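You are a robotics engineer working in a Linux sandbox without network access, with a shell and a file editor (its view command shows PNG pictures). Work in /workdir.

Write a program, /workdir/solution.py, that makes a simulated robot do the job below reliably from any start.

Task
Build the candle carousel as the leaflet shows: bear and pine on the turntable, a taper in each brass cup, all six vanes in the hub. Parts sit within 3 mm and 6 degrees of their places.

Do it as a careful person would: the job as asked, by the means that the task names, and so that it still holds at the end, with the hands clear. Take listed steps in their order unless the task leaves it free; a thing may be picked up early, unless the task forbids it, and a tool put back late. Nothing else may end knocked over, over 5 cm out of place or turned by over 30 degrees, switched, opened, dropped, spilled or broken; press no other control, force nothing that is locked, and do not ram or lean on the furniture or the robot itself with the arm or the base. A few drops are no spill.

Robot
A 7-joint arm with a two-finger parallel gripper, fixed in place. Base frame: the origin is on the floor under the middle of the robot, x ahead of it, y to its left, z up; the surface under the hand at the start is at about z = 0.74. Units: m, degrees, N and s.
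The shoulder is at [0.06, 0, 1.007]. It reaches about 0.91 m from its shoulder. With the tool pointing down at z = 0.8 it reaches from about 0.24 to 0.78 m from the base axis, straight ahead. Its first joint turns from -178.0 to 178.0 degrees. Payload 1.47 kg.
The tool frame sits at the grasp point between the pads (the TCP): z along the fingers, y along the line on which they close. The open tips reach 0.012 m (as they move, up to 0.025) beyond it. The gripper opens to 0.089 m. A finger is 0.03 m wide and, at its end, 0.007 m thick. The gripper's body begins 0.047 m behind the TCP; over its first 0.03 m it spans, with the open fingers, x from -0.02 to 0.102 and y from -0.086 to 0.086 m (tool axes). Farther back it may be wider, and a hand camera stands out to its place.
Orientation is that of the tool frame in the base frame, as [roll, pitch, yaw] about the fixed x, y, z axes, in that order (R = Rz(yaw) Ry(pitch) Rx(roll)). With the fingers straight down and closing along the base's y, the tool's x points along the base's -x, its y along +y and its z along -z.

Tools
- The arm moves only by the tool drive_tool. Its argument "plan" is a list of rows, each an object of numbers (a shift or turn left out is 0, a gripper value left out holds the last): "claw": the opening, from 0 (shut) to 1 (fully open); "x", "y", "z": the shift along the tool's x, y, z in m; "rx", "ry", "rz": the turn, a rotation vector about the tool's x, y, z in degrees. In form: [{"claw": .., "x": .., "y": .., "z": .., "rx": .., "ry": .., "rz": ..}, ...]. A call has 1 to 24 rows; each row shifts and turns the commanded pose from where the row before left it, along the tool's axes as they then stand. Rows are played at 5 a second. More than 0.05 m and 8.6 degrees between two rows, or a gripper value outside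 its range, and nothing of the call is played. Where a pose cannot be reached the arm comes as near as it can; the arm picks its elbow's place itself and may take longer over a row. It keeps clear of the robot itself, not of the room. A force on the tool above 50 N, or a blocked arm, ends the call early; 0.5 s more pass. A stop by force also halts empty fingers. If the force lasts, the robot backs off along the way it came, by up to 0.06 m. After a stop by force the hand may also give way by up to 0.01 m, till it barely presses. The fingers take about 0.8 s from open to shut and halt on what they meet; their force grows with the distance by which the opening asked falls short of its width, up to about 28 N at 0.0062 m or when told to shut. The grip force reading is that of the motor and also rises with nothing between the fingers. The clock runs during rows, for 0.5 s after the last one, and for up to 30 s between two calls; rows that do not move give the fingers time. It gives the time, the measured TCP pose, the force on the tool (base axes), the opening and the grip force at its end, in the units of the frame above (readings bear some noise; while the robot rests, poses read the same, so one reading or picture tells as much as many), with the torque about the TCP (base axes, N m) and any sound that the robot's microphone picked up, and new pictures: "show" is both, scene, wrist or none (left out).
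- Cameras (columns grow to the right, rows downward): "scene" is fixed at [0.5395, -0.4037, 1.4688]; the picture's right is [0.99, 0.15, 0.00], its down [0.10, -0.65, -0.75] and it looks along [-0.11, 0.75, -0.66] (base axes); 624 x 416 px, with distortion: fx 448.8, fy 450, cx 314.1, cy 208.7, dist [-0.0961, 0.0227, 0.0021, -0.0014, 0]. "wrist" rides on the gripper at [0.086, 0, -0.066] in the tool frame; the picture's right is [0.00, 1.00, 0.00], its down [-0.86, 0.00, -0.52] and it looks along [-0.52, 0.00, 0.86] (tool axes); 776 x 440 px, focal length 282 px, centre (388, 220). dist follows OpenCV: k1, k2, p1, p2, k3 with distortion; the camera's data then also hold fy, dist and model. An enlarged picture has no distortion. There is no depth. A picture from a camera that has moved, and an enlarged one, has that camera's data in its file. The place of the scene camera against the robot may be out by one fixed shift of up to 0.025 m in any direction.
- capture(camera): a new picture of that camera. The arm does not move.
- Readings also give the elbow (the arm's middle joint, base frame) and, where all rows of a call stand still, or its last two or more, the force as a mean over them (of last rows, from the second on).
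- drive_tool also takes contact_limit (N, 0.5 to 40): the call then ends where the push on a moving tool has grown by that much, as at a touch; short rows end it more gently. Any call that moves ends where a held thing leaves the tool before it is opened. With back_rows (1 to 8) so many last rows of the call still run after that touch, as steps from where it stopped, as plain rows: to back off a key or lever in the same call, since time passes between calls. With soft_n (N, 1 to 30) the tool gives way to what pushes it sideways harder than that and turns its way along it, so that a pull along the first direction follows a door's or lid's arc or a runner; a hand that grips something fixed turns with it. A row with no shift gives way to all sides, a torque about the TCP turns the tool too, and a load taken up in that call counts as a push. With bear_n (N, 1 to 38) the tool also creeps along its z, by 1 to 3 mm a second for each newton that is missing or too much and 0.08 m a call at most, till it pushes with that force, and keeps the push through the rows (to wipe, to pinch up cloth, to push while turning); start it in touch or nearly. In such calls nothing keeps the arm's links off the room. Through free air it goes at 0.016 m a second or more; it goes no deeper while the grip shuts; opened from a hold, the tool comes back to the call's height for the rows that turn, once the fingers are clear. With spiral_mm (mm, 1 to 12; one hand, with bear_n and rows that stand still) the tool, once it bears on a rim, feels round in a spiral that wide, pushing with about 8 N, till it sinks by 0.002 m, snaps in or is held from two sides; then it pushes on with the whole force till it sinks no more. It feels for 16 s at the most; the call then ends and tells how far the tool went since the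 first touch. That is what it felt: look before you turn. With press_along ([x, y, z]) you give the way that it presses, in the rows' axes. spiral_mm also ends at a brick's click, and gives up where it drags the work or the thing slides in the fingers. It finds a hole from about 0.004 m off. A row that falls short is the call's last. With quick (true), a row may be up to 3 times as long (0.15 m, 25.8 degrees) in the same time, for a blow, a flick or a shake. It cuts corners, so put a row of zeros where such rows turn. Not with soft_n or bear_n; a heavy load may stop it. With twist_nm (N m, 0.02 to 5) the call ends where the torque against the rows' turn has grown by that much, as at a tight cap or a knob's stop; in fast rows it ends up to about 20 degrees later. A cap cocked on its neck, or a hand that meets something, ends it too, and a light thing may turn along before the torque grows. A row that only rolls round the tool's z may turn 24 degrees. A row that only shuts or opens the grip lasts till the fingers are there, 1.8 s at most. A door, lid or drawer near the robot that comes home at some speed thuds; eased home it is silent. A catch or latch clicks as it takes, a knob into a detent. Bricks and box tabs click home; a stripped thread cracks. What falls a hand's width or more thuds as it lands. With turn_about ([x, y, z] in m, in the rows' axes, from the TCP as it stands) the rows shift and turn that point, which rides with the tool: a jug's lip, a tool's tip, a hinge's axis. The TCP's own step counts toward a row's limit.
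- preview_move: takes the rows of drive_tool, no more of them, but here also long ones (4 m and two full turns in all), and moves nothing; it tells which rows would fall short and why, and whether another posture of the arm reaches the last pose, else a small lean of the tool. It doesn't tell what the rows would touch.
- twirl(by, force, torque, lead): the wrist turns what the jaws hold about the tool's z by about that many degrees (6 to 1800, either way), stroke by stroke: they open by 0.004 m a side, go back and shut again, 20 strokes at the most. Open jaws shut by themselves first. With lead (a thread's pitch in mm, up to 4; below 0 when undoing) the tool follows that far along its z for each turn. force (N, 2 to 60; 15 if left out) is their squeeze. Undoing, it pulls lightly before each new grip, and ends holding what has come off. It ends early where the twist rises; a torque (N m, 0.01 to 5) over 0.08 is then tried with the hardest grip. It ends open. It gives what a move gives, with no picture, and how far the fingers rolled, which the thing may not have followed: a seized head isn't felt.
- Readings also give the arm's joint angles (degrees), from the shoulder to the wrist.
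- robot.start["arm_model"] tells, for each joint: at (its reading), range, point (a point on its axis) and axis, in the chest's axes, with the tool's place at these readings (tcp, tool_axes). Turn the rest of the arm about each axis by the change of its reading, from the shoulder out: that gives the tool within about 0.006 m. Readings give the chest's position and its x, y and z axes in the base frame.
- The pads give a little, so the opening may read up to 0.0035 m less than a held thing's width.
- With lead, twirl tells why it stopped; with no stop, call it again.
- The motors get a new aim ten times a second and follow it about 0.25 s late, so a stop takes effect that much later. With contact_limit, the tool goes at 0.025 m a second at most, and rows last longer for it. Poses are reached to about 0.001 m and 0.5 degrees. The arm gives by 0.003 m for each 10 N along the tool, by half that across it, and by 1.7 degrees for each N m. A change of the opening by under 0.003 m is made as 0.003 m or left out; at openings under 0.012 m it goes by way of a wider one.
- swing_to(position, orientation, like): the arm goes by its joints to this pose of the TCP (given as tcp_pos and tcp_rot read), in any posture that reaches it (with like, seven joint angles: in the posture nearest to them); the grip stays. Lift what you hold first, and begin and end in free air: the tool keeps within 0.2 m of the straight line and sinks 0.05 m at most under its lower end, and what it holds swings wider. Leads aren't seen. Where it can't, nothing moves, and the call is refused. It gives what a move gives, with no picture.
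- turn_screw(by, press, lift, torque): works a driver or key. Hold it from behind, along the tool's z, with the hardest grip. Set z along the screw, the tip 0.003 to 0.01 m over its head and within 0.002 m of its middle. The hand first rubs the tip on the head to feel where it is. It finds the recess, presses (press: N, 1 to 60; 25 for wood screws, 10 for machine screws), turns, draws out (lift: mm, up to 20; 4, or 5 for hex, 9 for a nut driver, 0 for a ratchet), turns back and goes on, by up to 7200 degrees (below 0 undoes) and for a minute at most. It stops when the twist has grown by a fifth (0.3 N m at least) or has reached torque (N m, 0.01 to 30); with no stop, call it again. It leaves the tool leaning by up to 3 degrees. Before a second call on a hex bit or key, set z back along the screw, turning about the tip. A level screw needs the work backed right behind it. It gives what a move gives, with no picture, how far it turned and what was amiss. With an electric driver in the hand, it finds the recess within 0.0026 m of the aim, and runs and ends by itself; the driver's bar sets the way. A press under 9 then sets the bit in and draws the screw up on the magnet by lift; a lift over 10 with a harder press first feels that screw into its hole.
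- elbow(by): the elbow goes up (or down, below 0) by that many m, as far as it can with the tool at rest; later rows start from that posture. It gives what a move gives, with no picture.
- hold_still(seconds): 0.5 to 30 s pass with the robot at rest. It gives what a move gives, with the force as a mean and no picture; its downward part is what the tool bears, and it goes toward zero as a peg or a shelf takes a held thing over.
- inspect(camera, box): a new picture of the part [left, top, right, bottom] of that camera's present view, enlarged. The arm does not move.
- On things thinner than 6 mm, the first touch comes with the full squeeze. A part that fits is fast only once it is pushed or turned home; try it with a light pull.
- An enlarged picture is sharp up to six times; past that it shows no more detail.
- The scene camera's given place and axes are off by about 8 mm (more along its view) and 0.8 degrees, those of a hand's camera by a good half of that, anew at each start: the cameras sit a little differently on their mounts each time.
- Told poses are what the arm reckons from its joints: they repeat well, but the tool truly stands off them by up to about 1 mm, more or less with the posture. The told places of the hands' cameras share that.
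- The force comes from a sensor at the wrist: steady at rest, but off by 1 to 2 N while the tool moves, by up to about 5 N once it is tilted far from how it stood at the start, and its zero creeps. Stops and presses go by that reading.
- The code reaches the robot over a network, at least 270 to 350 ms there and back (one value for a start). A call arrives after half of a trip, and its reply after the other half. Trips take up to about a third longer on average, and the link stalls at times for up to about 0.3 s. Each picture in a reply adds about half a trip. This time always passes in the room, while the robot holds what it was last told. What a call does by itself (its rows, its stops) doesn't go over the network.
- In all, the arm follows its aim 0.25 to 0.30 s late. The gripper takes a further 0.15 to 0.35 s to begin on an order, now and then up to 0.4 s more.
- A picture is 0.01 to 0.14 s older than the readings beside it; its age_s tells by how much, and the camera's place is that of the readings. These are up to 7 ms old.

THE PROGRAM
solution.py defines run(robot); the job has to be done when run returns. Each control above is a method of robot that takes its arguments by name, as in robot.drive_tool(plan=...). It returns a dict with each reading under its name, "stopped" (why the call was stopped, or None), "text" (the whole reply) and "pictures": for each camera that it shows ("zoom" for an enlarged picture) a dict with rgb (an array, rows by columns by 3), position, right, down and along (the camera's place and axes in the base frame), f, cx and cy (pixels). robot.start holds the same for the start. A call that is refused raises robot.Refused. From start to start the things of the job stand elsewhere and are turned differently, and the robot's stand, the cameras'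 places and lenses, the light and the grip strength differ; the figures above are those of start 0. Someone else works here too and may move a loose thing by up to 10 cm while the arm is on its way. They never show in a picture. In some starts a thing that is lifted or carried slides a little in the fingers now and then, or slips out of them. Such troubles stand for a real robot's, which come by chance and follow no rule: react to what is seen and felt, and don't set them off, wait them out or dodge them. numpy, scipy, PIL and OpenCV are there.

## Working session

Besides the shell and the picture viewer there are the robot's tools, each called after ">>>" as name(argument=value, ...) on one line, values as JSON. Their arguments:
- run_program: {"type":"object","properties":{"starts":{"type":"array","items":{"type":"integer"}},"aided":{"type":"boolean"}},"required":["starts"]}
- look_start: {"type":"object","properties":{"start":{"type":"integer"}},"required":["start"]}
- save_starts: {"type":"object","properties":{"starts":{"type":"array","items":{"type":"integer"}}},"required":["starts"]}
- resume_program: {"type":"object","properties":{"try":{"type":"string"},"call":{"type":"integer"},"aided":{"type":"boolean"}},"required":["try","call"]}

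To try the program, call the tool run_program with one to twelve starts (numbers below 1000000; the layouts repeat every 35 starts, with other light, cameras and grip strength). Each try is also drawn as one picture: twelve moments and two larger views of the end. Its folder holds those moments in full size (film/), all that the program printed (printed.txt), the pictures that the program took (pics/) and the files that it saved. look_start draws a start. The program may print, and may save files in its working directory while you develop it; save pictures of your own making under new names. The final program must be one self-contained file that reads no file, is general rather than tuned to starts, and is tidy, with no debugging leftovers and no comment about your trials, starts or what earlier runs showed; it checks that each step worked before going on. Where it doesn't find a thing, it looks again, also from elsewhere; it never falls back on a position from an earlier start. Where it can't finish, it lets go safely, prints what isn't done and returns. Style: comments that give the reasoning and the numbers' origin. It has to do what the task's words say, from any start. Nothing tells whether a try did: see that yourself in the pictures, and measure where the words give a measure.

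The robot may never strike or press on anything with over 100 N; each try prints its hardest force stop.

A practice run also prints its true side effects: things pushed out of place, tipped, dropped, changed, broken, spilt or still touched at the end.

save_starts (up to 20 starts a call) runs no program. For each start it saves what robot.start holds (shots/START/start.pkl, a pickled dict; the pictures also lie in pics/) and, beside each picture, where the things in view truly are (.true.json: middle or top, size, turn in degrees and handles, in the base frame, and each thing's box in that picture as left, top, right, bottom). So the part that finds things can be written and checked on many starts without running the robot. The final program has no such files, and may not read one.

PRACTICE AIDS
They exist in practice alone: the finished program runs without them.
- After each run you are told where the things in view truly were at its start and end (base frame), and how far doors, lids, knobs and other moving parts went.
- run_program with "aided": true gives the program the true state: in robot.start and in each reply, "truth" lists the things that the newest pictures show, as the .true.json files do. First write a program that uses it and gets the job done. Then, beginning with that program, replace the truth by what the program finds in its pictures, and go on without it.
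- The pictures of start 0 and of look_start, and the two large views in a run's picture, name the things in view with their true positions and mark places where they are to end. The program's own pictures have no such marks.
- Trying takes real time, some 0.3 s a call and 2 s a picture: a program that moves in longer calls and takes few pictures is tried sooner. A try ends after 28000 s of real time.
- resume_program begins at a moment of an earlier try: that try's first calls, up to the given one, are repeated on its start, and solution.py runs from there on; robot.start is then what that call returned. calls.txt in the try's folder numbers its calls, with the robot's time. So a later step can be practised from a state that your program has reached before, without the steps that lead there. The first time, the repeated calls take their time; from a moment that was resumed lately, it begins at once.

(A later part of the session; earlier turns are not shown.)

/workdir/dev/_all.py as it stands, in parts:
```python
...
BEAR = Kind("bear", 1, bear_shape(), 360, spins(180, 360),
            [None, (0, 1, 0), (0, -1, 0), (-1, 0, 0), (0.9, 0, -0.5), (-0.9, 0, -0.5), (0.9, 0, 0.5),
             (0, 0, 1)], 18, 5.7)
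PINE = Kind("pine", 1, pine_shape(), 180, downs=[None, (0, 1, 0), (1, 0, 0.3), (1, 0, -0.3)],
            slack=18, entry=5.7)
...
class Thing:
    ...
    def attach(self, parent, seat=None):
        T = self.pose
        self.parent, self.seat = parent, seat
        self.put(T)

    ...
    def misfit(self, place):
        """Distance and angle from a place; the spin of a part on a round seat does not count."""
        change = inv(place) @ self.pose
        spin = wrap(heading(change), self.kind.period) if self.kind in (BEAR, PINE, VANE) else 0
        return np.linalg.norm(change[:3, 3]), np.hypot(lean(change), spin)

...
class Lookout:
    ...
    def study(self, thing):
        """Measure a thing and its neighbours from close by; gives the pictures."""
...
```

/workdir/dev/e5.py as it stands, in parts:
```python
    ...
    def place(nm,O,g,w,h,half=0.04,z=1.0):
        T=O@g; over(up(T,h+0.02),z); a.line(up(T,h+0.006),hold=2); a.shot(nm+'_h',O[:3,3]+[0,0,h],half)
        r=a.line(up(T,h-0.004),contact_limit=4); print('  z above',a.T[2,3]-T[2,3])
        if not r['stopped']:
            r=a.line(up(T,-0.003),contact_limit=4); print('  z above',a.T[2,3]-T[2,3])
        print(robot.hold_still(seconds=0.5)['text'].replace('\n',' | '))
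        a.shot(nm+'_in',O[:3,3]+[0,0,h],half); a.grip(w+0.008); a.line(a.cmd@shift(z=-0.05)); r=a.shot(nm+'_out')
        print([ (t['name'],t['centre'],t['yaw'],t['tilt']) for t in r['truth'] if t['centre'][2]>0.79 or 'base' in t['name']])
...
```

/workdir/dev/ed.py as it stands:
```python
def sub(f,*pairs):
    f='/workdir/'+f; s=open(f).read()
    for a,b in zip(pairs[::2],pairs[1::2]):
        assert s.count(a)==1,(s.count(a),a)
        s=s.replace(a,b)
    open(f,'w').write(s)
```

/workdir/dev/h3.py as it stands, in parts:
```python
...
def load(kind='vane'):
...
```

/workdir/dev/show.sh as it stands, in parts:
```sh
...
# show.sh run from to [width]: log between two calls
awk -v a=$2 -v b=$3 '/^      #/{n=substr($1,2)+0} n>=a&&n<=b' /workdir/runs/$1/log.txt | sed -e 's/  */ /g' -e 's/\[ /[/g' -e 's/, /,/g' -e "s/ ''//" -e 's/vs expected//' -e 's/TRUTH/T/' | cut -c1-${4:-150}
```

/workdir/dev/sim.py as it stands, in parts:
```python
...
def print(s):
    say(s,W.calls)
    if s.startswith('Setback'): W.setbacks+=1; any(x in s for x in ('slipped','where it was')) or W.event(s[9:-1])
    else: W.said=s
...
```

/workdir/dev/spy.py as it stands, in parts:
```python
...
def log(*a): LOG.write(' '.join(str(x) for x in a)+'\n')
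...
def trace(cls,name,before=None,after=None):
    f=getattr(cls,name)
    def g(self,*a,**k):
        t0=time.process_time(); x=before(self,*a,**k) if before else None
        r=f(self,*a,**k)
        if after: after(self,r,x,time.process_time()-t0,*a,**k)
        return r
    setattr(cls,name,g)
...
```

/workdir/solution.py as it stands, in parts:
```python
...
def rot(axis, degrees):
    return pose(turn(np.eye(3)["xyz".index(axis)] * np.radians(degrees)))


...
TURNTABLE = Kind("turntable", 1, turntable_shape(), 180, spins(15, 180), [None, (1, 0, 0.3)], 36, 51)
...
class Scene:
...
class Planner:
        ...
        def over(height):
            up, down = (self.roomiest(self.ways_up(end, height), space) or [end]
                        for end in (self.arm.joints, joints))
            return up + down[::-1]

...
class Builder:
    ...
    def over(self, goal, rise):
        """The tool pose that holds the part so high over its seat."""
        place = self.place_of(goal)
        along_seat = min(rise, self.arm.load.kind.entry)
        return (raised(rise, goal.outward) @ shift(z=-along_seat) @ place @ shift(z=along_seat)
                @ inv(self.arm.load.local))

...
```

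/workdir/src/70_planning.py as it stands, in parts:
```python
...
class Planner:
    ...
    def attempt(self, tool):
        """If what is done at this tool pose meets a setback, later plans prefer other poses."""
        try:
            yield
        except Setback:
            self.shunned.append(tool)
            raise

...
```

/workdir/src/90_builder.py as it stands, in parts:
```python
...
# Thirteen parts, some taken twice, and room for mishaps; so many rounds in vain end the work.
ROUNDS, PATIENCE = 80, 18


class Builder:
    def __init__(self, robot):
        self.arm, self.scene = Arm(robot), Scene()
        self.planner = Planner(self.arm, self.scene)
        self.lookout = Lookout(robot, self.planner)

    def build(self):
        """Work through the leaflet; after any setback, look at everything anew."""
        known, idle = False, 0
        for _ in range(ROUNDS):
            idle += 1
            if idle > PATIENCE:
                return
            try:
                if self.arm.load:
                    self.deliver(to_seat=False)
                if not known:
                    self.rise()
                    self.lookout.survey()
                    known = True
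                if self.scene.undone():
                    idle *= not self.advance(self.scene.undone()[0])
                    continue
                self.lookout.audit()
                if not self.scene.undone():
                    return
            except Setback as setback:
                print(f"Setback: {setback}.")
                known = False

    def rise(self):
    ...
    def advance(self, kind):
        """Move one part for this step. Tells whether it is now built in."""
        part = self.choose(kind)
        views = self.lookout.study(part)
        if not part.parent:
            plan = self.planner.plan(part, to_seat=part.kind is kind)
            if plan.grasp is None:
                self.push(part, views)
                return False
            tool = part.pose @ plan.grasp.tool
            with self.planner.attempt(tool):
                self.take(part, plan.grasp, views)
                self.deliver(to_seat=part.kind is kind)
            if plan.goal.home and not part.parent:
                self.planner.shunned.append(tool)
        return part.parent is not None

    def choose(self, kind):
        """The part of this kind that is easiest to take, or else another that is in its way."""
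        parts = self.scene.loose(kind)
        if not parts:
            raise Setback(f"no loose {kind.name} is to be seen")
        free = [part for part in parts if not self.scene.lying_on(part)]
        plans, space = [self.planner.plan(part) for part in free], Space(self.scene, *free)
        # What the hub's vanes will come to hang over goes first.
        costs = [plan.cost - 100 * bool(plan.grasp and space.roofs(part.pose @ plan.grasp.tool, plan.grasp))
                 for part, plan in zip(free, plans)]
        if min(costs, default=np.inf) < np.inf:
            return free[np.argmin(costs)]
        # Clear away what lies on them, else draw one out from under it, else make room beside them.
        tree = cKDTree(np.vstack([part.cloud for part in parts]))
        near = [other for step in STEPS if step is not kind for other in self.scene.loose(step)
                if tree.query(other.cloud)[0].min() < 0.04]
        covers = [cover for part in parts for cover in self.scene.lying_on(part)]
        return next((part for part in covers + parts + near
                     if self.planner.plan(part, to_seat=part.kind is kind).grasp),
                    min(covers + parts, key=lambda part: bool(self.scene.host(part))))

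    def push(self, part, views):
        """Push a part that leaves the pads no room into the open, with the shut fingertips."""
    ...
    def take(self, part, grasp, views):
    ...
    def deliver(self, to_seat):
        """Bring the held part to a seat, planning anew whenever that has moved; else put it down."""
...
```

```bash
cd /workdir; cp -r src dev/src_025; dev/py - <<'EOF'
from ed import sub
sub('src/90_builder.py',
'''ROUNDS, PATIENCE = 80, 18
''','''ROUNDS, PATIENCE = 80, 18
# Of the task's 6 degrees, 2 are kept for the error in measuring how a figure is turned.
CROOKED = 4
''',
'''        self.lookout = Lookout(robot, self.planner)
''','''        self.lookout = Lookout(robot, self.planner)
        # A refused call, or a fit that has too little to go on, is a setback like any other.
        self.setbacks = (Setback, robot.Refused, ValueError)
''',
'''            except Setback as setback:
                print(f"Setback: {setback}.")
                known = False
''','''            except self.setbacks as setback:
                print(f"Setback: {setback}.")
                known = False
''',
'''            except Setback as setback:
                print(f"Setback: {setback}.")
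        undone''','''            except self.setbacks as setback:
                print(f"Setback: {setback}.")
        undone''',
'''        if not part.parent:
            plan = self.planner.plan(part, to_seat=part.kind is kind)
            if plan.grasp is None:
                self.push(part, views)
                return False
            tool = part.pose @ plan.grasp.tool
            with self.planner.attempt(tool):
                self.take(part, plan.grasp, views)
                self.deliver(to_seat=part.kind is kind)
            if plan.goal.home and not part.parent:
                self.planner.shunned.append(tool)
        return part.parent is not None
''','''        if not part.parent:
            self.carry(part, views, to_seat=part.kind is kind)
        if part.parent and part.kind in (BEAR, PINE):
            self.true_up(part)
        return part.parent is not None

    def carry(self, part, views, to_seat):
        """Take a part to its seat if that is asked and can be done, or else to a better place."""
        plan = self.planner.plan(part, to_seat)
        if plan.grasp is None:
            self.push(part, views)
            return
        tool = part.pose @ plan.grasp.tool
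        with self.planner.attempt(tool):
            self.take(part, plan.grasp, views)
            self.deliver(to_seat)
        if plan.goal.home and not part.parent:
            self.planner.shunned.append(tool)

    def true_up(self, figure):
        """A foot that brushes its ring spins the turntable under the figure, by 1.5 degrees for each
        millimetre. So measure its heading from close by, and set it in anew if that is poor."""
        for _ in range(2):
            views, parent, seat = self.lookout.study(figure), figure.parent, figure.seat
            if not parent or figure.misfit(parent.pose @ seat)[1] < CROOKED:
                return
            figure.attach(None)
            if self.planner.plan(figure).grasp is None:
                figure.attach(parent, seat)
                return
            self.carry(figure, views, to_seat=True)
            if not figure.parent:
                return
''')
EOF
sed -n '/^class Planner/,$p' src/70_planning.py | sed -n '1,175p'
```

```text
class Planner:
    def __init__(self, arm, scene):
        self.arm, self.chain, self.scene = arm, arm.chain, scene
        self.shunned = []  # tool poses at which something went wrong

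    @contextlib.contextmanager
    def attempt(self, tool):
        """If what is done at this tool pose meets a setback, later plans prefer other poses."""
        try:
            yield
        except Setback:
            self.shunned.append(tool)
            raise

    def bearing(self, point):
        """Azimuth and distance of a point from the shoulder."""
        x, y = point[:2] - self.chain.shoulder[:2]
        return np.degrees(np.arctan2(y, x)), np.hypot(x, y)

    def postures(self, tools):
        """Joints and costs for tool poses; fingers that point up or into the table are out."""
        joints, costs = np.zeros((len(tools), 7)), np.full(len(tools), np.inf)
        worth = (tools[:, 2, 2] < -0.1) & (tools[:, 2, 3] > TABLE - 0.02)
        if worth.any():
            joints[worth], room = self.chain.inverse(tools[worth])
            costs[worth] = posture_cost(joints[worth], room) + 0.5 * (1 + tools[worth, 2, 2])
        for T in self.shunned:
            # Within 30 mm and 25 degrees; a turn's matrix has the trace 1 + 2 cos(angle).
            costs += 3 * ((np.linalg.norm(tools[:, :3, 3] - T[:3, 3], axis=1) < 0.03)
                          & ((tools[:, :3, :3] * T[:3, :3]).sum((1, 2)) > 2.81))
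        return joints, costs

    def station_cost(self, space, tool, joints, grasp, rise, outward=0):
        """The cost of tight room around a grasp, and of the reach to the ends of its ways."""
        room = space.for_grasp(tool, grasp, rise, outward)
        if room < MM or space.for_points(self.chain.link_spheres(joints[None])[0], 0.06) < 0.01:
            return np.inf
        ends = [hover_over(tool)] + [raised(min(rise, up), outward) @ tool for up in (0.07, 0.11, 0.15)]
        costs = posture_cost(*self.chain.inverse(ends, joints))
        # Higher than 70 mm, the arm can go by its joints if it must.
        return tightness(room) + 0.5 * max(*costs[:2], min(costs.max(), 8)) + 10 * space.roofs(tool, grasp)

    def transfer(self, part, choices, most=None, held=False):
        """The best of these (grasp, goals) to take the part with, and its best goal; only the `most`
        that promise best are tried. For a part that is held, only the goal's side counts."""
        space, grasps = Space(self.scene, part), [grasp for grasp, _ in choices]
        costs, held = np.array([grasp.cost for grasp in grasps]), held or part is self.arm.load
        if grasps and not held:
            taking, cost = self.postures(part.pose @ np.array([grasp.tool for grasp in grasps]))
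            costs = costs + cost

        @functools.lru_cache(None)
        def take_cost(k):
            return 0 if held else self.station_cost(space, part.pose @ grasps[k].tool, taking[k],
                                                    grasps[k], lift_height(part))

        promise = costs + [min((goal.cost for goal in goals), default=np.inf) for _, goals in choices]
        tried = (k for k in np.argsort(promise) if promise[k] < np.inf and not (most and take_cost(k) == np.inf))
        pairs = [(k, goal) for k in itertools.islice(tried, most) for goal in choices[k][1]]
        if not pairs:
            return NO_PLAN
        puts = np.array([goal.pose @ (grasps[k].hold if goal.home else grasps[k].tool) for k, goal in pairs])
        putting, cost = self.postures(puts)

        def extra(index):
            k, goal = pairs[index]
            if take_cost(k) == np.inf:
                return np.inf
            return take_cost(k) + self.station_cost(space, puts[index], putting[index], grasps[k],
                                                    goal.rise, goal.outward)

        index, cost = cheapest(cost + [costs[k] + goal.cost for k, goal in pairs], extra, 6000)
        return NO_PLAN if index is None else Plan(cost, grasps[pairs[index][0]], pairs[index][1])

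    def plan(self, part, to_seat=True):
        """Straight to a seat if that goes well, else to a place where the part is easier to take."""
        if part is self.arm.load:
            grasps = [Grasp(inv(part.local), inv(part.local), self.arm.opening, 0, part.firm)]
        else:
            grasps = [grasp for grasp, _ in over_table(grasps_of(part.kind, lean(part.pose) > 45), part.pose)]
            if part.kind is VANE and self.scene.host(part):
                # Pads that turn the shank flat would wedge the peg in its hole.
                grasps = [grasp for grasp in grasps if abs(grasp.tool[2, 1]) < 0.05]
        seats = self.seat_goals(part.kind) if to_seat else []
        direct = self.transfer(part, [(grasp, seats) for grasp in grasps if grasp.firm])
        if direct.cost < DETOUR:
            return direct
        spots = functools.lru_cache(None)(lambda side: self.table_spots(part, side))
        relay = self.transfer(part, [(grasp, self.table_goals(part, grasp, spots)) for grasp in grasps], 80)
        return direct if direct.cost < relay.cost + DETOUR else relay._replace(cost=relay.cost + DETOUR)

    def seat_goals(self, kind):
        """The places that the next part of this kind may take, in each turn that it may have."""
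        homes, base = self.scene.open_seats(kind), self.scene.one(BASE)
        if kind is VANE:
            # As in the leaflet: every other socket first, so that the hub stays in balance.
            threes = [[home for home in homes if any(home[1] is seat for seat in SOCKETS[k::2])]
                      for k in (0, 1)]
            homes = next((three for three in threes if 0 < len(three) < 3), homes)
        top = max(thing.corners[:, 2].max() for thing in self.scene.family(base))
        step, goals = 30 if kind in (TURNTABLE, TAPER) else kind.period, []
        for (parent, seat), spin in itertools.product(homes, spins(step, 360)):
            askew = wrap(heading(spin), 180) * (kind is TURNTABLE)
            if kind in PLAY:
                # With its rings to the arm's left and right, the turntable offers both alike; turned
                # so, the hub has no socket straight away from the arm, where the wrist's range ends.
                spin = rot("z", self.bearing(base.centre)[0] + 90 - heading(parent.pose)) @ spin
            T = parent.pose @ seat @ spin
            rise = max(top - apply(T, kind.nose)[2], kind.entry) + 0.025
            outward = unit((T - parent.pose)[:3, 3] * (1, 1, 0)) * (kind in (BEAR, PINE, TAPER))
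            goals.append(Goal(T, rise, (askew / 40) ** 2, (parent, seat), spin, outward))
        return goals

    def free_spots(self, part, count=4):
        """Places well within the table, at an easy reach and far from other things."""
        cloud = Space(self.scene, part).swept.cloud
        x, y = np.meshgrid(*2 * [np.arange(-0.7, 0.7, 0.02)])
        reach, places = np.hypot(x, y).ravel(), np.c_[x.ravel(), y.ravel()] + self.chain.shoulder[:2]
        free = np.minimum(cKDTree(cloud[:, :2]).query(places)[0], -beyond(self.scene.outline, places))
        free -= np.linalg.norm((part.kind.shape.corners - part.kind.shape.centre)[:, :2], axis=1).max()
        worth = np.minimum(free, 0.07) - 2 * (reach - 0.45) ** 2
        worth[(free < 0.02) | (reach < 0.3) | (reach > 0.68)] = -np.inf
        spots = []
        while len(spots) < count and worth.max() > -np.inf:
            spots.append((places[worth.argmax()], 20 * (0.07 - worth.max())))
            worth[np.linalg.norm(places - spots[-1][0], axis=1) < 0.08] = -np.inf
        return spots

    def table_spots(self, part, side):
        """(frame, cost) on the bare table. Best are those that leave a part on this side turned so
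        that the arm can take it on from there: to its seat, or else to a better side."""
        kind, rest = part.kind, part.kind.rests[side]
        rest = shift(*-apply(rest, kind.shape.centre)[:2]) @ rest
        grasps = [grasp._replace(cost=grasp.cost + cost)
                  for grasp, cost in over_table(grasps_of(kind, side > 0), shift(z=TABLE) @ rest)]
        if side:
            onward = min(grasps, key=lambda grasp: grasp.cost + (landings(kind, grasp) or [(99,)])[0][0])
        else:
            seats = self.seat_goals(kind)
            onward = self.transfer(part, [(grasp, seats) for grasp in grasps if grasp.firm], held=True).grasp
        spots = [(shift(*place, TABLE) @ spin, cost) for place, cost in self.free_spots(part)
                 for spin in spins(30, 360)]
        onward, space = onward or grasps[0], Space(self.scene, part)
        tools = np.reshape([frame @ rest @ onward.tool for frame, _ in spots], (-1, 4, 4))
        later = [min(cost + self.station_cost(space, tool, joints, onward, 0.05), 10)
                 for tool, joints, cost in zip(tools, *self.postures(tools))]
        # To put it back as it lies would gain nothing.
        return [(frame, cost + min(more - min(later), 8) + 8 * alike(kind, frame @ rest, part.pose, 0.03, 20))
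                for (frame, cost), more in zip(spots, later)]

    def table_goals(self, part, grasp, spots):
        ways = landings(part.kind, grasp)
        if part is self.arm.load:
            # As a last resort it is put down as it hangs, with the fingers just clear of the table.
            hand = apply(self.arm.pose, box_corners(padded_boxes(opened(grasp))))
            lowest = min(hand[..., 2].min() - 3 * MM, part.corners[:, 2].min())
            ways.append((40, 0, shift(*-part.centre[:2], -lowest) @ part.pose))
        return [Goal(frame @ T, 0.05, cost + spot_cost) for cost, side, T in ways for frame, spot_cost in spots(side)]

    def strokes(self, part):
        """Shifts along the table that bring a part into the open and run it into nothing, the best
        first. Open is 30 mm from other things, away from the carousel and the table's edges."""
        space, points = Space(self.scene, part), some(part.cloud, 200)

        def crowding(offset):
            centre = part.centre + offset
            return (np.clip(1 - space.tree.query(points + offset)[0] / 0.03, 0, 1).mean()
                    + 5 * max(0, 0.19 - np.linalg.norm((centre - self.scene.one(BASE).centre)[:2]))
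                    + 5 * max(0, beyond(self.scene.outline, centre) + 0.06)
                    + 5 * max(0, abs(self.bearing(centre)[1] - 0.5) - 0.2))

        def depth(offset):
            return max(0, *(-shape.clearance(apply(inv(T), points + offset)).min()
                            for shape, T in self.scene.bodies(part)))
```

```bash
cd /workdir; cat > dev/crook.py <<'EOF'


# ---- dev: first insertion of each figure is turned on purpose; stops after the figures ----
_done=set(); _insert=Builder.insert; _rng=np.random.default_rng()
def insert(self,goal):
    kind=self.arm.load.kind
    if kind in (BEAR,PINE) and kind not in _done:
        _done.add(kind); err=float(_rng.choice([-1,1])*_rng.uniform(4.5,7.5)); log('CROOK',kind.name,round(err,1))
        bad=goal._replace(spin=goal.spin@rot('z',err)); self.over=lambda g,rise: Builder.over(self,bad,rise)
    try: return _insert(self,goal)
    finally: self.__dict__.pop('over',None)
Builder.insert=insert
trace(Builder,'true_up',lambda s,f:log('  TRUE_UP',f.kind.name))
_undone=Scene.undone
Scene.undone=lambda s:[k for k in _undone(s) if k in (TURNTABLE,BEAR,PINE)]
EOF
dev/build.sh dev/spy.py dev/crook.py; python3 -c "import ast;ast.parse(open('solution.py').read())"; cat dev/build.sh
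```

```text
2883 solution.py
#!/bin/sh
# dev/build.sh [extra files...]  -> solution.py (no argument: final)
cd /workdir; cat src/*.py "$@" > solution.py; python3 -m py_compile solution.py && wc -l solution.py
```

>>> run_program(starts=[244,245,246,247,248,249,250,251], aided=true)

```text
start 244: the program ran to its end; ended at 531 s after 299 calls; force stops 0; side effects: none; picture: runs/026_start244/film.png
truly, at the start (base frame, m): carousel base middle [0.301, 0.281, 0.779], turned 47.0 degrees; carousel turntable middle [0.057, 0.566, 0.815], turned 138.0 degrees; fretwork bear middle [-0.019, 0.646, 0.762], turned -3.0 degrees; fretwork pine middle [0.33, 0.609, 0.774], turned -3.0 degrees; beeswax taper middle [0.549, -0.066, 0.788], turned -52.0 degrees; beeswax taper middle [0.592, -0.032, 0.788], turned -52.0 degrees; beeswax taper middle [0.635, 0.002, 0.788], turned -52.0 degrees; vane hub middle [0.593, 0.36, 0.749], turned 137.0 degrees; carousel vane middle [0.193, 0.638, 0.747], turned 70.0 degrees; carousel vane middle [0.172, 0.47, 0.763], turned 129.0 degrees; carousel vane middle [0.375, 0.504, 0.747], turned -101.0 degrees; carousel vane middle [0.478, 0.347, 0.747], turned 150.0 degrees; carousel vane middle [0.503, 0.115, 0.751], turned -141.0 degrees; carousel vane middle [0.667, 0.204, 0.747], turned 83.0 degrees; vane holder middle [0.197, 0.439, 0.752], turned 129.0 degrees
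truly, at the end (base frame, m): carousel base middle [0.301, 0.281, 0.779], turned 47.0 degrees; carousel turntable middle [0.3, 0.281, 0.843], turned -38.0 degrees; fretwork bear middle [0.271, 0.308, 0.796], turned 52.0 degrees; fretwork pine middle [0.332, 0.257, 0.808], turned -128.0 degrees; beeswax taper middle [0.549, -0.066, 0.788], turned -52.0 degrees; beeswax taper middle [0.592, -0.032, 0.788], turned -52.0 degrees; beeswax taper middle [0.635, 0.002, 0.788], turned -52.0 degrees; vane hub middle [0.593, 0.36, 0.749], turned 137.0 degrees; carousel vane middle [0.193, 0.638, 0.747], turned 70.0 degrees; carousel vane middle [0.172, 0.47, 0.763], turned 129.0 degrees; carousel vane middle [0.375, 0.504, 0.747], turned -101.0 degrees; carousel vane middle [0.478, 0.347, 0.747], turned 150.0 degrees; carousel vane middle [0.503, 0.115, 0.751], turned -141.0 degrees; carousel vane middle [0.667, 0.204, 0.747], turned 83.0 degrees; vane holder middle [0.466, 0.153, 0.752], turned -16.0 degrees; vane holder middle [0.197, 0.439, 0.752], turned 129.0 degrees
The carousel is built.

start 245: the program ran to its end; ended at 1140 s after 631 calls; force stops 0; side effects: none; picture: runs/026_start245/film.png
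truly, at the start (base frame, m): carousel base middle [0.341, 0.336, 0.779], turned -38.0 degrees; carousel turntable middle [-0.003, 0.664, 0.815], turned 71.0 degrees; fretwork bear middle [0.301, 0.696, 0.762], turned -132.0 degrees; fretwork pine middle [0.142, 0.605, 0.774], turned 31.0 degrees; beeswax taper middle [0.675, 0.023, 0.788], turned -30.0 degrees; beeswax taper middle [0.702, 0.071, 0.788], turned -30.0 degrees; beeswax taper middle [0.73, 0.119, 0.788], turned -30.0 degrees; vane hub middle [0.561, 0.213, 0.749], turned 51.0 degrees; carousel vane middle [0.05, 0.469, 0.747], turned -83.0 degrees; carousel vane middle [0.229, 0.596, 0.747], turned 32.0 degrees; carousel vane middle [0.188, 0.49, 0.763], turned 136.0 degrees; carousel vane middle [0.424, 0.055, 0.763], turned -40.0 degrees; carousel vane middle [0.466, 0.105, 0.763], turned -40.0 degrees; carousel vane middle [0.508, 0.155, 0.763], turned -40.0 degrees; vane holder middle [0.17, 0.416, 0.752], turned 136.0 degrees
truly, at the end (base frame, m): carousel base middle [0.335, 0.335, 0.779], turned -36.0 degrees; carousel turntable middle [0.336, 0.334, 0.843], turned -37.0 degrees; fretwork bear middle [0.365, 0.308, 0.796], turned -128.0 degrees; fretwork pine middle [0.304, 0.358, 0.808], turned -128.0 degrees; beeswax taper middle [0.675, 0.023, 0.788], turned -30.0 degrees; beeswax taper middle [0.702, 0.071, 0.788], turned -30.0 degrees; beeswax taper middle [0.73, 0.119, 0.788], turned -30.0 degrees; vane hub middle [0.561, 0.213, 0.749], turned 51.0 degrees; carousel vane middle [0.05, 0.469, 0.747], turned -83.0 degrees; carousel vane middle [0.229, 0.596, 0.747], turned 32.0 degrees; carousel vane middle [0.188, 0.49, 0.763], turned 136.0 degrees; carousel vane middle [0.424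, 0.055, 0.763], turned -40.0 degrees; carousel vane middle [0.466, 0.105, 0.763], turned -40.0 degrees; carousel vane middle [0.508, 0.155, 0.763], turned -40.0 degrees; vane holder middle [0.17, 0.416, 0.752], turned 136.0 degrees; carousel leaflet middle [0.627, 0.488, 0.873], turned -29.0 degrees
The carousel is built.

start 246: the program ran to its end; ended at 519 s after 308 calls; force stops 0; side effects: none; picture: runs/026_start246/film.png
truly, at the start (base frame, m): carousel base middle [0.392, 0.321, 0.779], turned -41.0 degrees; carousel turntable middle [0.061, 0.612, 0.815], turned 46.0 degrees; fretwork bear middle [0.254, 0.652, 0.762], turned 26.0 degrees; fretwork pine middle [0.109, 0.723, 0.774], turned -123.0 degrees; beeswax taper middle [0.603, -0.023, 0.788], turned -59.0 degrees; beeswax taper middle [0.65, 0.005, 0.788], turned -59.0 degrees; beeswax taper middle [0.697, 0.034, 0.788], turned -59.0 degrees; vane hub middle [0.621, 0.343, 0.749], turned 137.0 degrees; carousel vane middle [0.132, 0.457, 0.747], turned 153.0 degrees; carousel vane middle [0.346, 0.573, 0.747], turned -35.0 degrees; carousel vane middle [0.277, 0.508, 0.763], turned 134.0 degrees; carousel vane middle [0.507, 0.086, 0.763], turned -53.0 degrees; carousel vane middle [0.559, 0.125, 0.763], turned -53.0 degrees; carousel vane middle [0.612, 0.163, 0.763], turned -53.0 degrees; candle block middle [0.65, 0.005, 0.751], turned 31.0 degrees; vane holder middle [0.536, 0.156, 0.752], turned -53.0 degrees
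truly, at the end (base frame, m): carousel base middle [0.392, 0.321, 0.779], turned -41.0 degrees; carousel turntable middle [0.392, 0.32, 0.843], turned -46.0 degrees; fretwork bear middle [0.417, 0.29, 0.796], turned -137.0 degrees; fretwork pine middle [0.364, 0.348, 0.808], turned 45.0 degrees; beeswax taper middle [0.603, -0.023, 0.788], turned -59.0 degrees; beeswax taper middle [0.65, 0.005, 0.788], turned -59.0 degrees; beeswax taper middle [0.697, 0.034, 0.788], turned -59.0 degrees; vane hub middle [0.621, 0.343, 0.749], turned 137.0 degrees; carousel vane middle [0.132, 0.457, 0.747], turned 153.0 degrees; carousel vane middle [0.346, 0.573, 0.747], turned -35.0 degrees; carousel vane middle [0.277, 0.508, 0.763], turned 134.0 degrees; carousel vane middle [0.507, 0.086, 0.763], turned -53.0 degrees; carousel vane middle [0.559, 0.125, 0.763], turned -53.0 degrees; carousel vane middle [0.612, 0.163, 0.763], turned -53.0 degrees; vane holder middle [0.258, 0.434, 0.752], turned 134.0 degrees
The carousel is built.

start 247: the program ran to its end; ended at 389 s after 224 calls; force stops 0; side effects: none; picture: runs/026_start247/film.png
truly, at the start (base frame, m): carousel base middle [0.349, 0.347, 0.779], turned 136.0 degrees; carousel turntable middle [-0.055, 0.593, 0.815], turned 108.0 degrees; fretwork bear middle [0.066, 0.647, 0.762], turned 85.0 degrees; fretwork pine middle [0.155, 0.727, 0.774], turned 68.0 degrees; beeswax taper middle [0.546, -0.02, 0.788], turned -47.0 degrees; beeswax taper middle [0.586, 0.018, 0.788], turned -47.0 degrees; beeswax taper middle [0.626, 0.055, 0.788], turned -47.0 degrees; vane hub middle [0.77, 0.023, 0.749], turned -143.0 degrees; carousel vane middle [0.095, 0.426, 0.763], turned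 137.0 degrees; carousel vane middle [0.204, 0.628, 0.747], turned 107.0 degrees; carousel vane middle [0.184, 0.521, 0.763], turned 137.0 degrees; carousel vane middle [0.557, 0.1, 0.747], turned 39.0 degrees; carousel vane middle [0.446, 0.122, 0.749], turned 38.0 degrees; carousel vane middle [0.544, 0.28, 0.747], turned 82.0 degrees; vane holder middle [0.428, 0.173, 0.752], turned -45.0 degrees; candle block middle [0.586, 0.018, 0.751], turned 43.0 degrees
truly, at the end (base frame, m): carousel base middle [0.349, 0.347, 0.779], turned 136.0 degrees; carousel turntable middle [0.349, 0.346, 0.843], turned 141.0 degrees; fretwork bear middle [0.377, 0.318, 0.796], turned -126.0 degrees; fretwork pine middle [0.319, 0.372, 0.808], turned -132.0 degrees; beeswax taper middle [0.546, -0.02, 0.788], turned -47.0 degrees; beeswax taper middle [0.586, 0.018, 0.788], turned -47.0 degrees; beeswax taper middle [0.626, 0.055, 0.788], turned -47.0 degrees; vane hub middle [0.77, 0.023, 0.749], turned -143.0 degrees; carousel vane middle [0.095, 0.426, 0.763], turned 137.0 degrees; carousel vane middle [0.204, 0.628, 0.747], turned 107.0 degrees; carousel vane middle [0.184, 0.521, 0.763], turned 137.0 degrees; carousel vane middle [0.557, 0.1, 0.747], turned 39.0 degrees; carousel vane middle [0.446, 0.122, 0.749], turned 38.0 degrees; carousel vane middle [0.544, 0.28, 0.747], turned 82.0 degrees; vane holder middle [0.428, 0.173, 0.752], turned -45.0 degrees; carousel leaflet middle [0.582, 0.584, 0.873], turned -60.0 degrees
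The carousel is built.

start 248: the program ran to its end; ended at 593 s after 351 calls; force stops 0; side effects: none; picture: runs/026_start248/film.png
truly, at the start (base frame, m): carousel base middle [0.435, 0.204, 0.779], turned -137.0 degrees; carousel turntable middle [0.125, 0.496, 0.815], turned 92.0 degrees; fretwork bear middle [0.488, 0.483, 0.762], turned 134.0 degrees; fretwork pine middle [0.303, 0.447, 0.774], turned 24.0 degrees; beeswax taper middle [0.712, -0.129, 0.788], turned -50.0 degrees; beeswax taper middle [0.755, -0.094, 0.788], turned -50.0 degrees; beeswax taper middle [0.797, -0.059, 0.788], turned -50.0 degrees; vane hub middle [0.817, 0.179, 0.749], turned 58.0 degrees; carousel vane middle [0.263, 0.336, 0.747], turned 104.0 degrees; carousel vane middle [0.236, 0.596, 0.747], turned 126.0 degrees; carousel vane middle [0.545, 0.337, 0.747], turned 151.0 degrees; carousel vane middle [0.559, -0.006, 0.763], turned -55.0 degrees; carousel vane middle [0.612, 0.031, 0.763], turned -55.0 degrees; carousel vane middle [0.671, 0.227, 0.747], turned 173.0 degrees; vane holder middle [0.355, 0.377, 0.752], turned 141.0 degrees
truly, at the end (base frame, m): carousel base middle [0.436, 0.204, 0.779], turned -137.0 degrees; carousel turntable middle [0.436, 0.203, 0.843], turned -67.0 degrees; fretwork bear middle [0.447, 0.165, 0.796], turned -159.0 degrees; fretwork pine middle [0.421, 0.24, 0.808], turned -157.0 degrees; beeswax taper middle [0.712, -0.129, 0.788], turned -50.0 degrees; beeswax taper middle [0.755, -0.094, 0.788], turned -50.0 degrees; beeswax taper middle [0.797, -0.059, 0.788], turned -50.0 degrees; vane hub middle [0.817, 0.179, 0.749], turned 58.0 degrees; carousel vane middle [0.263, 0.336, 0.747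], turned 104.0 degrees; carousel vane middle [0.236, 0.596, 0.747], turned 126.0 degrees; carousel vane middle [0.545, 0.337, 0.747], turned 151.0 degrees; carousel vane middle [0.559, -0.006, 0.763], turned -55.0 degrees; carousel vane middle [0.612, 0.031, 0.763], turned -55.0 degrees; carousel vane middle [0.671, 0.227, 0.747], turned 173.0 degrees; vane holder middle [0.355, 0.377, 0.752], turned 141.0 degrees; carousel leaflet middle [0.667, 0.527, 0.873], turned -40.0 degrees
The carousel is built.

start 249: the program ran to its end; ended at 3802 s after 1491 calls; force stops 0; side effects: none; picture: runs/026_start249/film.png
truly, at the start (base frame, m): carousel base middle [0.407, 0.01, 0.779], turned -87.0 degrees; carousel turntable middle [0.29, 0.511, 0.815], turned 8.0 degrees; fretwork bear middle [0.546, 0.462, 0.762], turned -18.0 degrees; fretwork pine middle [0.426, 0.423, 0.774], turned 102.0 degrees; beeswax taper middle [0.309, -0.461, 0.788], turned -80.0 degrees; beeswax taper middle [0.363, -0.452, 0.788], turned -80.0 degrees; beeswax taper middle [0.417, -0.442, 0.788], turned -80.0 degrees; vane hub middle [0.414, -0.354, 0.749], turned -3.0 degrees; carousel vane middle [0.465, 0.268, 0.751], turned -121.0 degrees; carousel vane middle [0.326, 0.218, 0.756], turned -160.0 degrees; carousel vane middle [0.587, 0.368, 0.747], turned 5.0 degrees; carousel vane middle [0.317, -0.284, 0.747], turned -81.0 degrees; carousel vane middle [0.592, -0.159, 0.747], turned -90.0 degrees; carousel vane middle [0.46, -0.237, 0.751], turned 114.0 degrees; vane holder middle [0.379, 0.199, 0.752], turned 93.0 degrees; carousel leaflet middle [0.734, 0.073, 0.873], turned -90.0 degrees
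truly, at the end (base frame, m): carousel base middle [0.407, 0.01, 0.779], turned -87.0 degrees; carousel turntable middle [0.406, 0.01, 0.843], turned 93.0 degrees; fretwork bear middle [0.435, -0.018, 0.796], turned -131.0 degrees; fretwork pine middle [0.426, 0.423, 0.774], turned 102.0 degrees; beeswax taper middle [0.309, -0.461, 0.788], turned -80.0 degrees; beeswax taper middle [0.363, -0.452, 0.788], turned -80.0 degrees; beeswax taper middle [0.417, -0.442, 0.788], turned -80.0 degrees; vane hub middle [0.414, -0.354, 0.749], turned -3.0 degrees; carousel vane middle [0.465, 0.268, 0.751], turned -121.0 degrees; carousel vane middle [0.326, 0.218, 0.756], turned -160.0 degrees; carousel vane middle [0.587, 0.368, 0.747], turned 5.0 degrees; carousel vane middle [0.317, -0.284, 0.747], turned -81.0 degrees; carousel vane middle [0.592, -0.159, 0.747], turned -90.0 degrees; carousel vane middle [0.46, -0.237, 0.751], turned 114.0 degrees; candle block middle [0.363, -0.452, 0.751], turned 10.0 degrees; vane holder middle [0.388, -0.177, 0.752], turned -97.0 degrees
Not built in: bear, pine.

start 250: the program ran to its end; ended at 693 s after 377 calls; force stops 0; side effects: none; picture: runs/026_start250/film.png
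truly, at the start (base frame, m): carousel base middle [0.513, 0.307, 0.779], turned -46.0 degrees; carousel turntable middle [0.127, 0.559, 0.815], turned -40.0 degrees; fretwork bear middle [0.287, 0.623, 0.762], turned -38.0 degrees; fretwork pine middle [0.277, 0.538, 0.774], turned 92.0 degrees; beeswax taper middle [0.742, -0.063, 0.788], turned -45.0 degrees; beeswax taper middle [0.781, -0.024, 0.788], turned -45.0 degrees; beeswax taper middle [0.82, 0.014, 0.788], turned -45.0 degrees; vane hub middle [0.923, -0.015, 0.749], turned -125.0 degrees; carousel vane middle [0.248, 0.418, 0.747], turned -154.0 degrees; carousel vane middle [0.479, 0.515, 0.747], turned 45.0 degrees; carousel vane middle [0.421, 0.561, 0.747], turned 49.0 degrees; carousel vane middle [0.638, 0.013, 0.747], turned -62.0 degrees; carousel vane middle [0.628, 0.13, 0.763], turned -43.0 degrees; carousel vane middle [0.765, 0.144, 0.747], turned -32.0 degrees; vane holder middle [0.35, 0.393, 0.752], turned 135.0 degrees; vane holder middle [0.599, 0.157, 0.752], turned -43.0 degrees
truly, at the end (base frame, m): carousel base middle [0.54, 0.37, 0.779], turned -48.0 degrees; carousel turntable middle [0.54, 0.37, 0.843], turned 127.0 degrees; fretwork bear middle [0.519, 0.404, 0.796], turned 37.0 degrees; fretwork pine middle [0.563, 0.338, 0.808], turned -141.0 degrees; beeswax taper middle [0.742, -0.063, 0.788], turned -45.0 degrees; beeswax taper middle [0.781, -0.024, 0.788], turned -45.0 degrees; beeswax taper middle [0.82, 0.014, 0.788], turned -45.0 degrees; vane hub middle [0.923, -0.015, 0.749], turned -125.0 degrees; carousel vane middle [0.248, 0.418, 0.747], turned -154.0 degrees; carousel vane middle [0.479, 0.515, 0.747], turned 45.0 degrees; carousel vane middle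 [0.421, 0.561, 0.747], turned 49.0 degrees; carousel vane middle [0.638, 0.013, 0.747], turned -62.0 degrees; carousel vane middle [0.628, 0.13, 0.763], turned -43.0 degrees; carousel vane middle [0.765, 0.144, 0.747], turned -32.0 degrees; vane holder middle [0.35, 0.393, 0.752], turned 135.0 degrees; vane holder middle [0.599, 0.157, 0.752], turned -43.0 degrees
The carousel is built.

start 251: the program ran to its end; ended at 377 s after 217 calls; force stops 0; side effects: none; picture: runs/026_start251/film.png
truly, at the start (base frame, m): carousel base middle [0.392, 0.259, 0.779], turned -41.0 degrees; carousel turntable middle [0.249, 0.647, 0.815], turned 48.0 degrees; fretwork bear middle [0.356, 0.527, 0.762], turned -59.0 degrees; fretwork pine middle [0.416, 0.464, 0.774], turned -33.0 degrees; beeswax taper middle [0.617, -0.073, 0.788], turned -68.0 degrees; beeswax taper middle [0.668, -0.052, 0.788], turned -68.0 degrees; beeswax taper middle [0.719, -0.032, 0.788], turned -68.0 degrees; vane hub middle [0.632, 0.185, 0.749], turned 143.0 degrees; carousel vane middle [0.084, 0.398, 0.747], turned 133.0 degrees; carousel vane middle [0.297, 0.502, 0.747], turned -48.0 degrees; carousel vane middle [0.244, 0.41, 0.763], turned 135.0 degrees; carousel vane middle [0.488, 0.026, 0.763], turned -38.0 degrees; carousel vane middle [0.528, 0.077, 0.763], turned -38.0 degrees; carousel vane middle [0.784, 0.088, 0.747], turned -15.0 degrees; vane holder middle [0.497, 0.101, 0.752], turned -38.0 degrees; vane holder middle [0.226, 0.336, 0.752], turned 135.0 degrees
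truly, at the end (base frame, m): carousel base middle [0.392, 0.259, 0.779], turned -41.0 degrees; carousel turntable middle [0.392, 0.259, 0.843], turned 122.0 degrees; fretwork bear middle [0.409, 0.224, 0.796], turned -151.0 degrees; fretwork pine middle [0.371, 0.292, 0.808], turned 31.0 degrees; beeswax taper middle [0.617, -0.073, 0.788], turned -68.0 degrees; beeswax taper middle [0.668, -0.052, 0.788], turned -68.0 degrees; beeswax taper middle [0.719, -0.032, 0.788], turned -68.0 degrees; vane hub middle [0.632, 0.185, 0.749], turned 143.0 degrees; carousel vane middle [0.084, 0.398, 0.747], turned 133.0 degrees; carousel vane middle [0.297, 0.502, 0.747], turned -48.0 degrees; carousel vane middle [0.244, 0.41, 0.763], turned 135.0 degrees; carousel vane middle [0.488, 0.026, 0.763], turned -38.0 degrees; carousel vane middle [0.528, 0.077, 0.763], turned -38.0 degrees; carousel vane middle [0.784, 0.088, 0.747], turned -15.0 degrees; vane holder middle [0.226, 0.336, 0.752], turned 135.0 degrees; carousel leaflet middle [0.67, 0.439, 0.873], turned -54.0 degrees
The carousel is built.
```

```bash
cd /workdir; for s in 244 245 246 247 248 250 251 249; do echo == $s; grep -h 'CROOK\|TRUE_UP\|PRINT\|^STEP\|put_down\|  insert' runs/026_start$s/log.txt | sed -e 's/  */ /g' | cut -c1-70 | head -40 | tr '\n' '|'; echo; done
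```

```text
== 244
STEP turntable t 93.0 call 43| insert|STEP bear t 154.1 call 76|CROOK bear 7.3| insert|STEP bear t 245.0 call 126| insert| TRUE_UP bear|STEP pine t 347.1 call 183|CROOK pine -6.0| insert|STEP pine t 425.6 call 232| insert| TRUE_UP pine|PRINT The carousel is built. t 531.2 call 299|
== 245
STEP turntable t 86.1 call 40| insert|STEP bear t 139.2 call 72| put_down|STEP bear t 203.5 call 100|CROOK bear 6.1| insert| TRUE_UP bear| insert|STEP pine t 334.2 call 189| put_down|STEP pine t 378.4 call 213|CROOK pine 4.8| insert| TRUE_UP pine|PRINT Setback: the pine slipped out of the fingers. t 477.6 call 277|STEP pine t 543.8 call 316|PRINT Setback: the pine cannot be pushed that way. t 604.7 call 335|STEP pine t 644.1 call 362|PRINT Setback: the pine cannot be pushed that way. t 689.7 call 380|STEP pine t 733.8 call 410|PRINT Setback: the pine cannot be pushed that way. t 779.7 call 428|STEP pine t 826.0 call 458|STEP pine t 877.5 call 477|PRINT Setback: a pine is no longer where it was. t 885.7 call 481|STEP pine t 949.6 call 520| put_down|STEP pine t 1007.1 call 548| put_down|STEP pine t 1054.9 call 575| insert| TRUE_UP pine|PRINT The carousel is built. t 1139.6 call 631|
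== 246
STEP turntable t 94.5 call 41| insert|STEP bear t 148.3 call 75|CROOK bear -4.6| insert| TRUE_UP bear|STEP bear t 231.2 call 128| TRUE_UP bear|STEP bear t 274.2 call 150| insert| TRUE_UP bear|STEP pine t 358.7 call 206|CROOK pine 5.7| insert|STEP pine t 431.6 call 254| insert| TRUE_UP pine|PRINT The carousel is built. t 518.5 call 308|
== 247
STEP turntable t 92.6 call 44| insert|STEP bear t 148.3 call 76|PRINT Setback: the fingers did not shut on the bear. t 178.8 call 93|STEP bear t 224.8 call 123|CROOK bear 5.7| insert| TRUE_UP bear|STEP pine t 309.2 call 173|CROOK pine -4.6| insert| TRUE_UP pine|PRINT The carousel is built. t 388.9 call 224|
== 248
STEP turntable t 99.9 call 44| insert|STEP bear t 151.2 call 75|CROOK bear -5.3| insert| TRUE_UP bear| insert|STEP pine t 311.2 call 178|CROOK pine 5.4| insert|STEP pine t 386.4 call 224| insert|PRINT Setback: the seat of the pine has moved. t 445.1 call 264| put_down|STEP pine t 503.9 call 300| insert| TRUE_UP pine|PRINT The carousel is built. t 593.0 call 351|
== 250
STEP turntable t 93.6 call 41| insert|STEP bear t 176.2 call 82| put_down|STEP bear t 232.8 call 105|CROOK bear -5.3| insert| TRUE_UP bear| insert|STEP pine t 412.3 call 213| put_down|STEP pine t 472.8 call 240|CROOK pine 6.1| insert| TRUE_UP pine| insert|PRINT The carousel is built. t 692.6 call 377|
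== 251
STEP turntable t 94.1 call 43| insert|STEP bear t 149.6 call 76|CROOK bear -5.1| insert| TRUE_UP bear|STEP pine t 224.9 call 123|CROOK pine 6.1| insert| TRUE_UP pine| insert|PRINT The carousel is built. t 376.5 call 217|
== 249
STEP turntable t 202.8 call 73| insert|STEP bear t 267.4 call 108|CROOK bear 6.5| insert| TRUE_UP bear|STEP bear t 359.3 call 165| put_down|STEP bear t 447.1 call 215| insert|PRINT Setback: the bear is not where it was. t 522.8 call 262|STEP bear t 695.3 call 334|PRINT Setback: no loose bear is to be seen. t 695.3 call 334|STEP bear t 899.5 call 412|PRINT Setback: no loose bear is to be seen. t 899.5 call 412|STEP bear t 1165.4 call 512|PRINT Setback: no loose bear is to be seen. t 1165.4 call 512|STEP bear t 1345.1 call 584|PRINT Setback: no loose bear is to be seen. t 1345.1 call 584|STEP bear t 1544.2 call 662|PRINT Setback: no loose bear is to be seen. t 1544.2 call 662|STEP bear t 1788.2 call 752|PRINT Setback: no loose bear is to be seen. t 1788.2 call 752|STEP bear t 1982.0 call 824|PRINT Setback: no loose bear is to be seen. t 1982.0 call 824|STEP bear t 2196.9 call 902|PRINT Setback: no loose bear is to be seen. t 2196.9 call 902|STEP bear t 2444.8 call 993|PRINT Setback: no loose bear is to be seen. t 2444.8 call 993|STEP bear t 2637.7 call 1067|PRINT Setback: no loose bear is to be seen. t 2637.7 call 1067|STEP bear t 2849.4 call 1145|PRINT Setback: no loose bear is to be seen. t 2849.4 call 1145|STEP bear t 3116.3 call 1247|PRINT Setback: no loose bear is to be seen. t 3116.3 call 1247|STEP bear t 3310.1 call 1321|PRINT Setback: no loose bear is to be seen. t 3310.1 call 1321|STEP bear t 3530.7 call 1399|PRINT Setback: no loose bear is to be seen. t 3530.7 call 1399|STEP bear t 3780.1 call 1489|
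```

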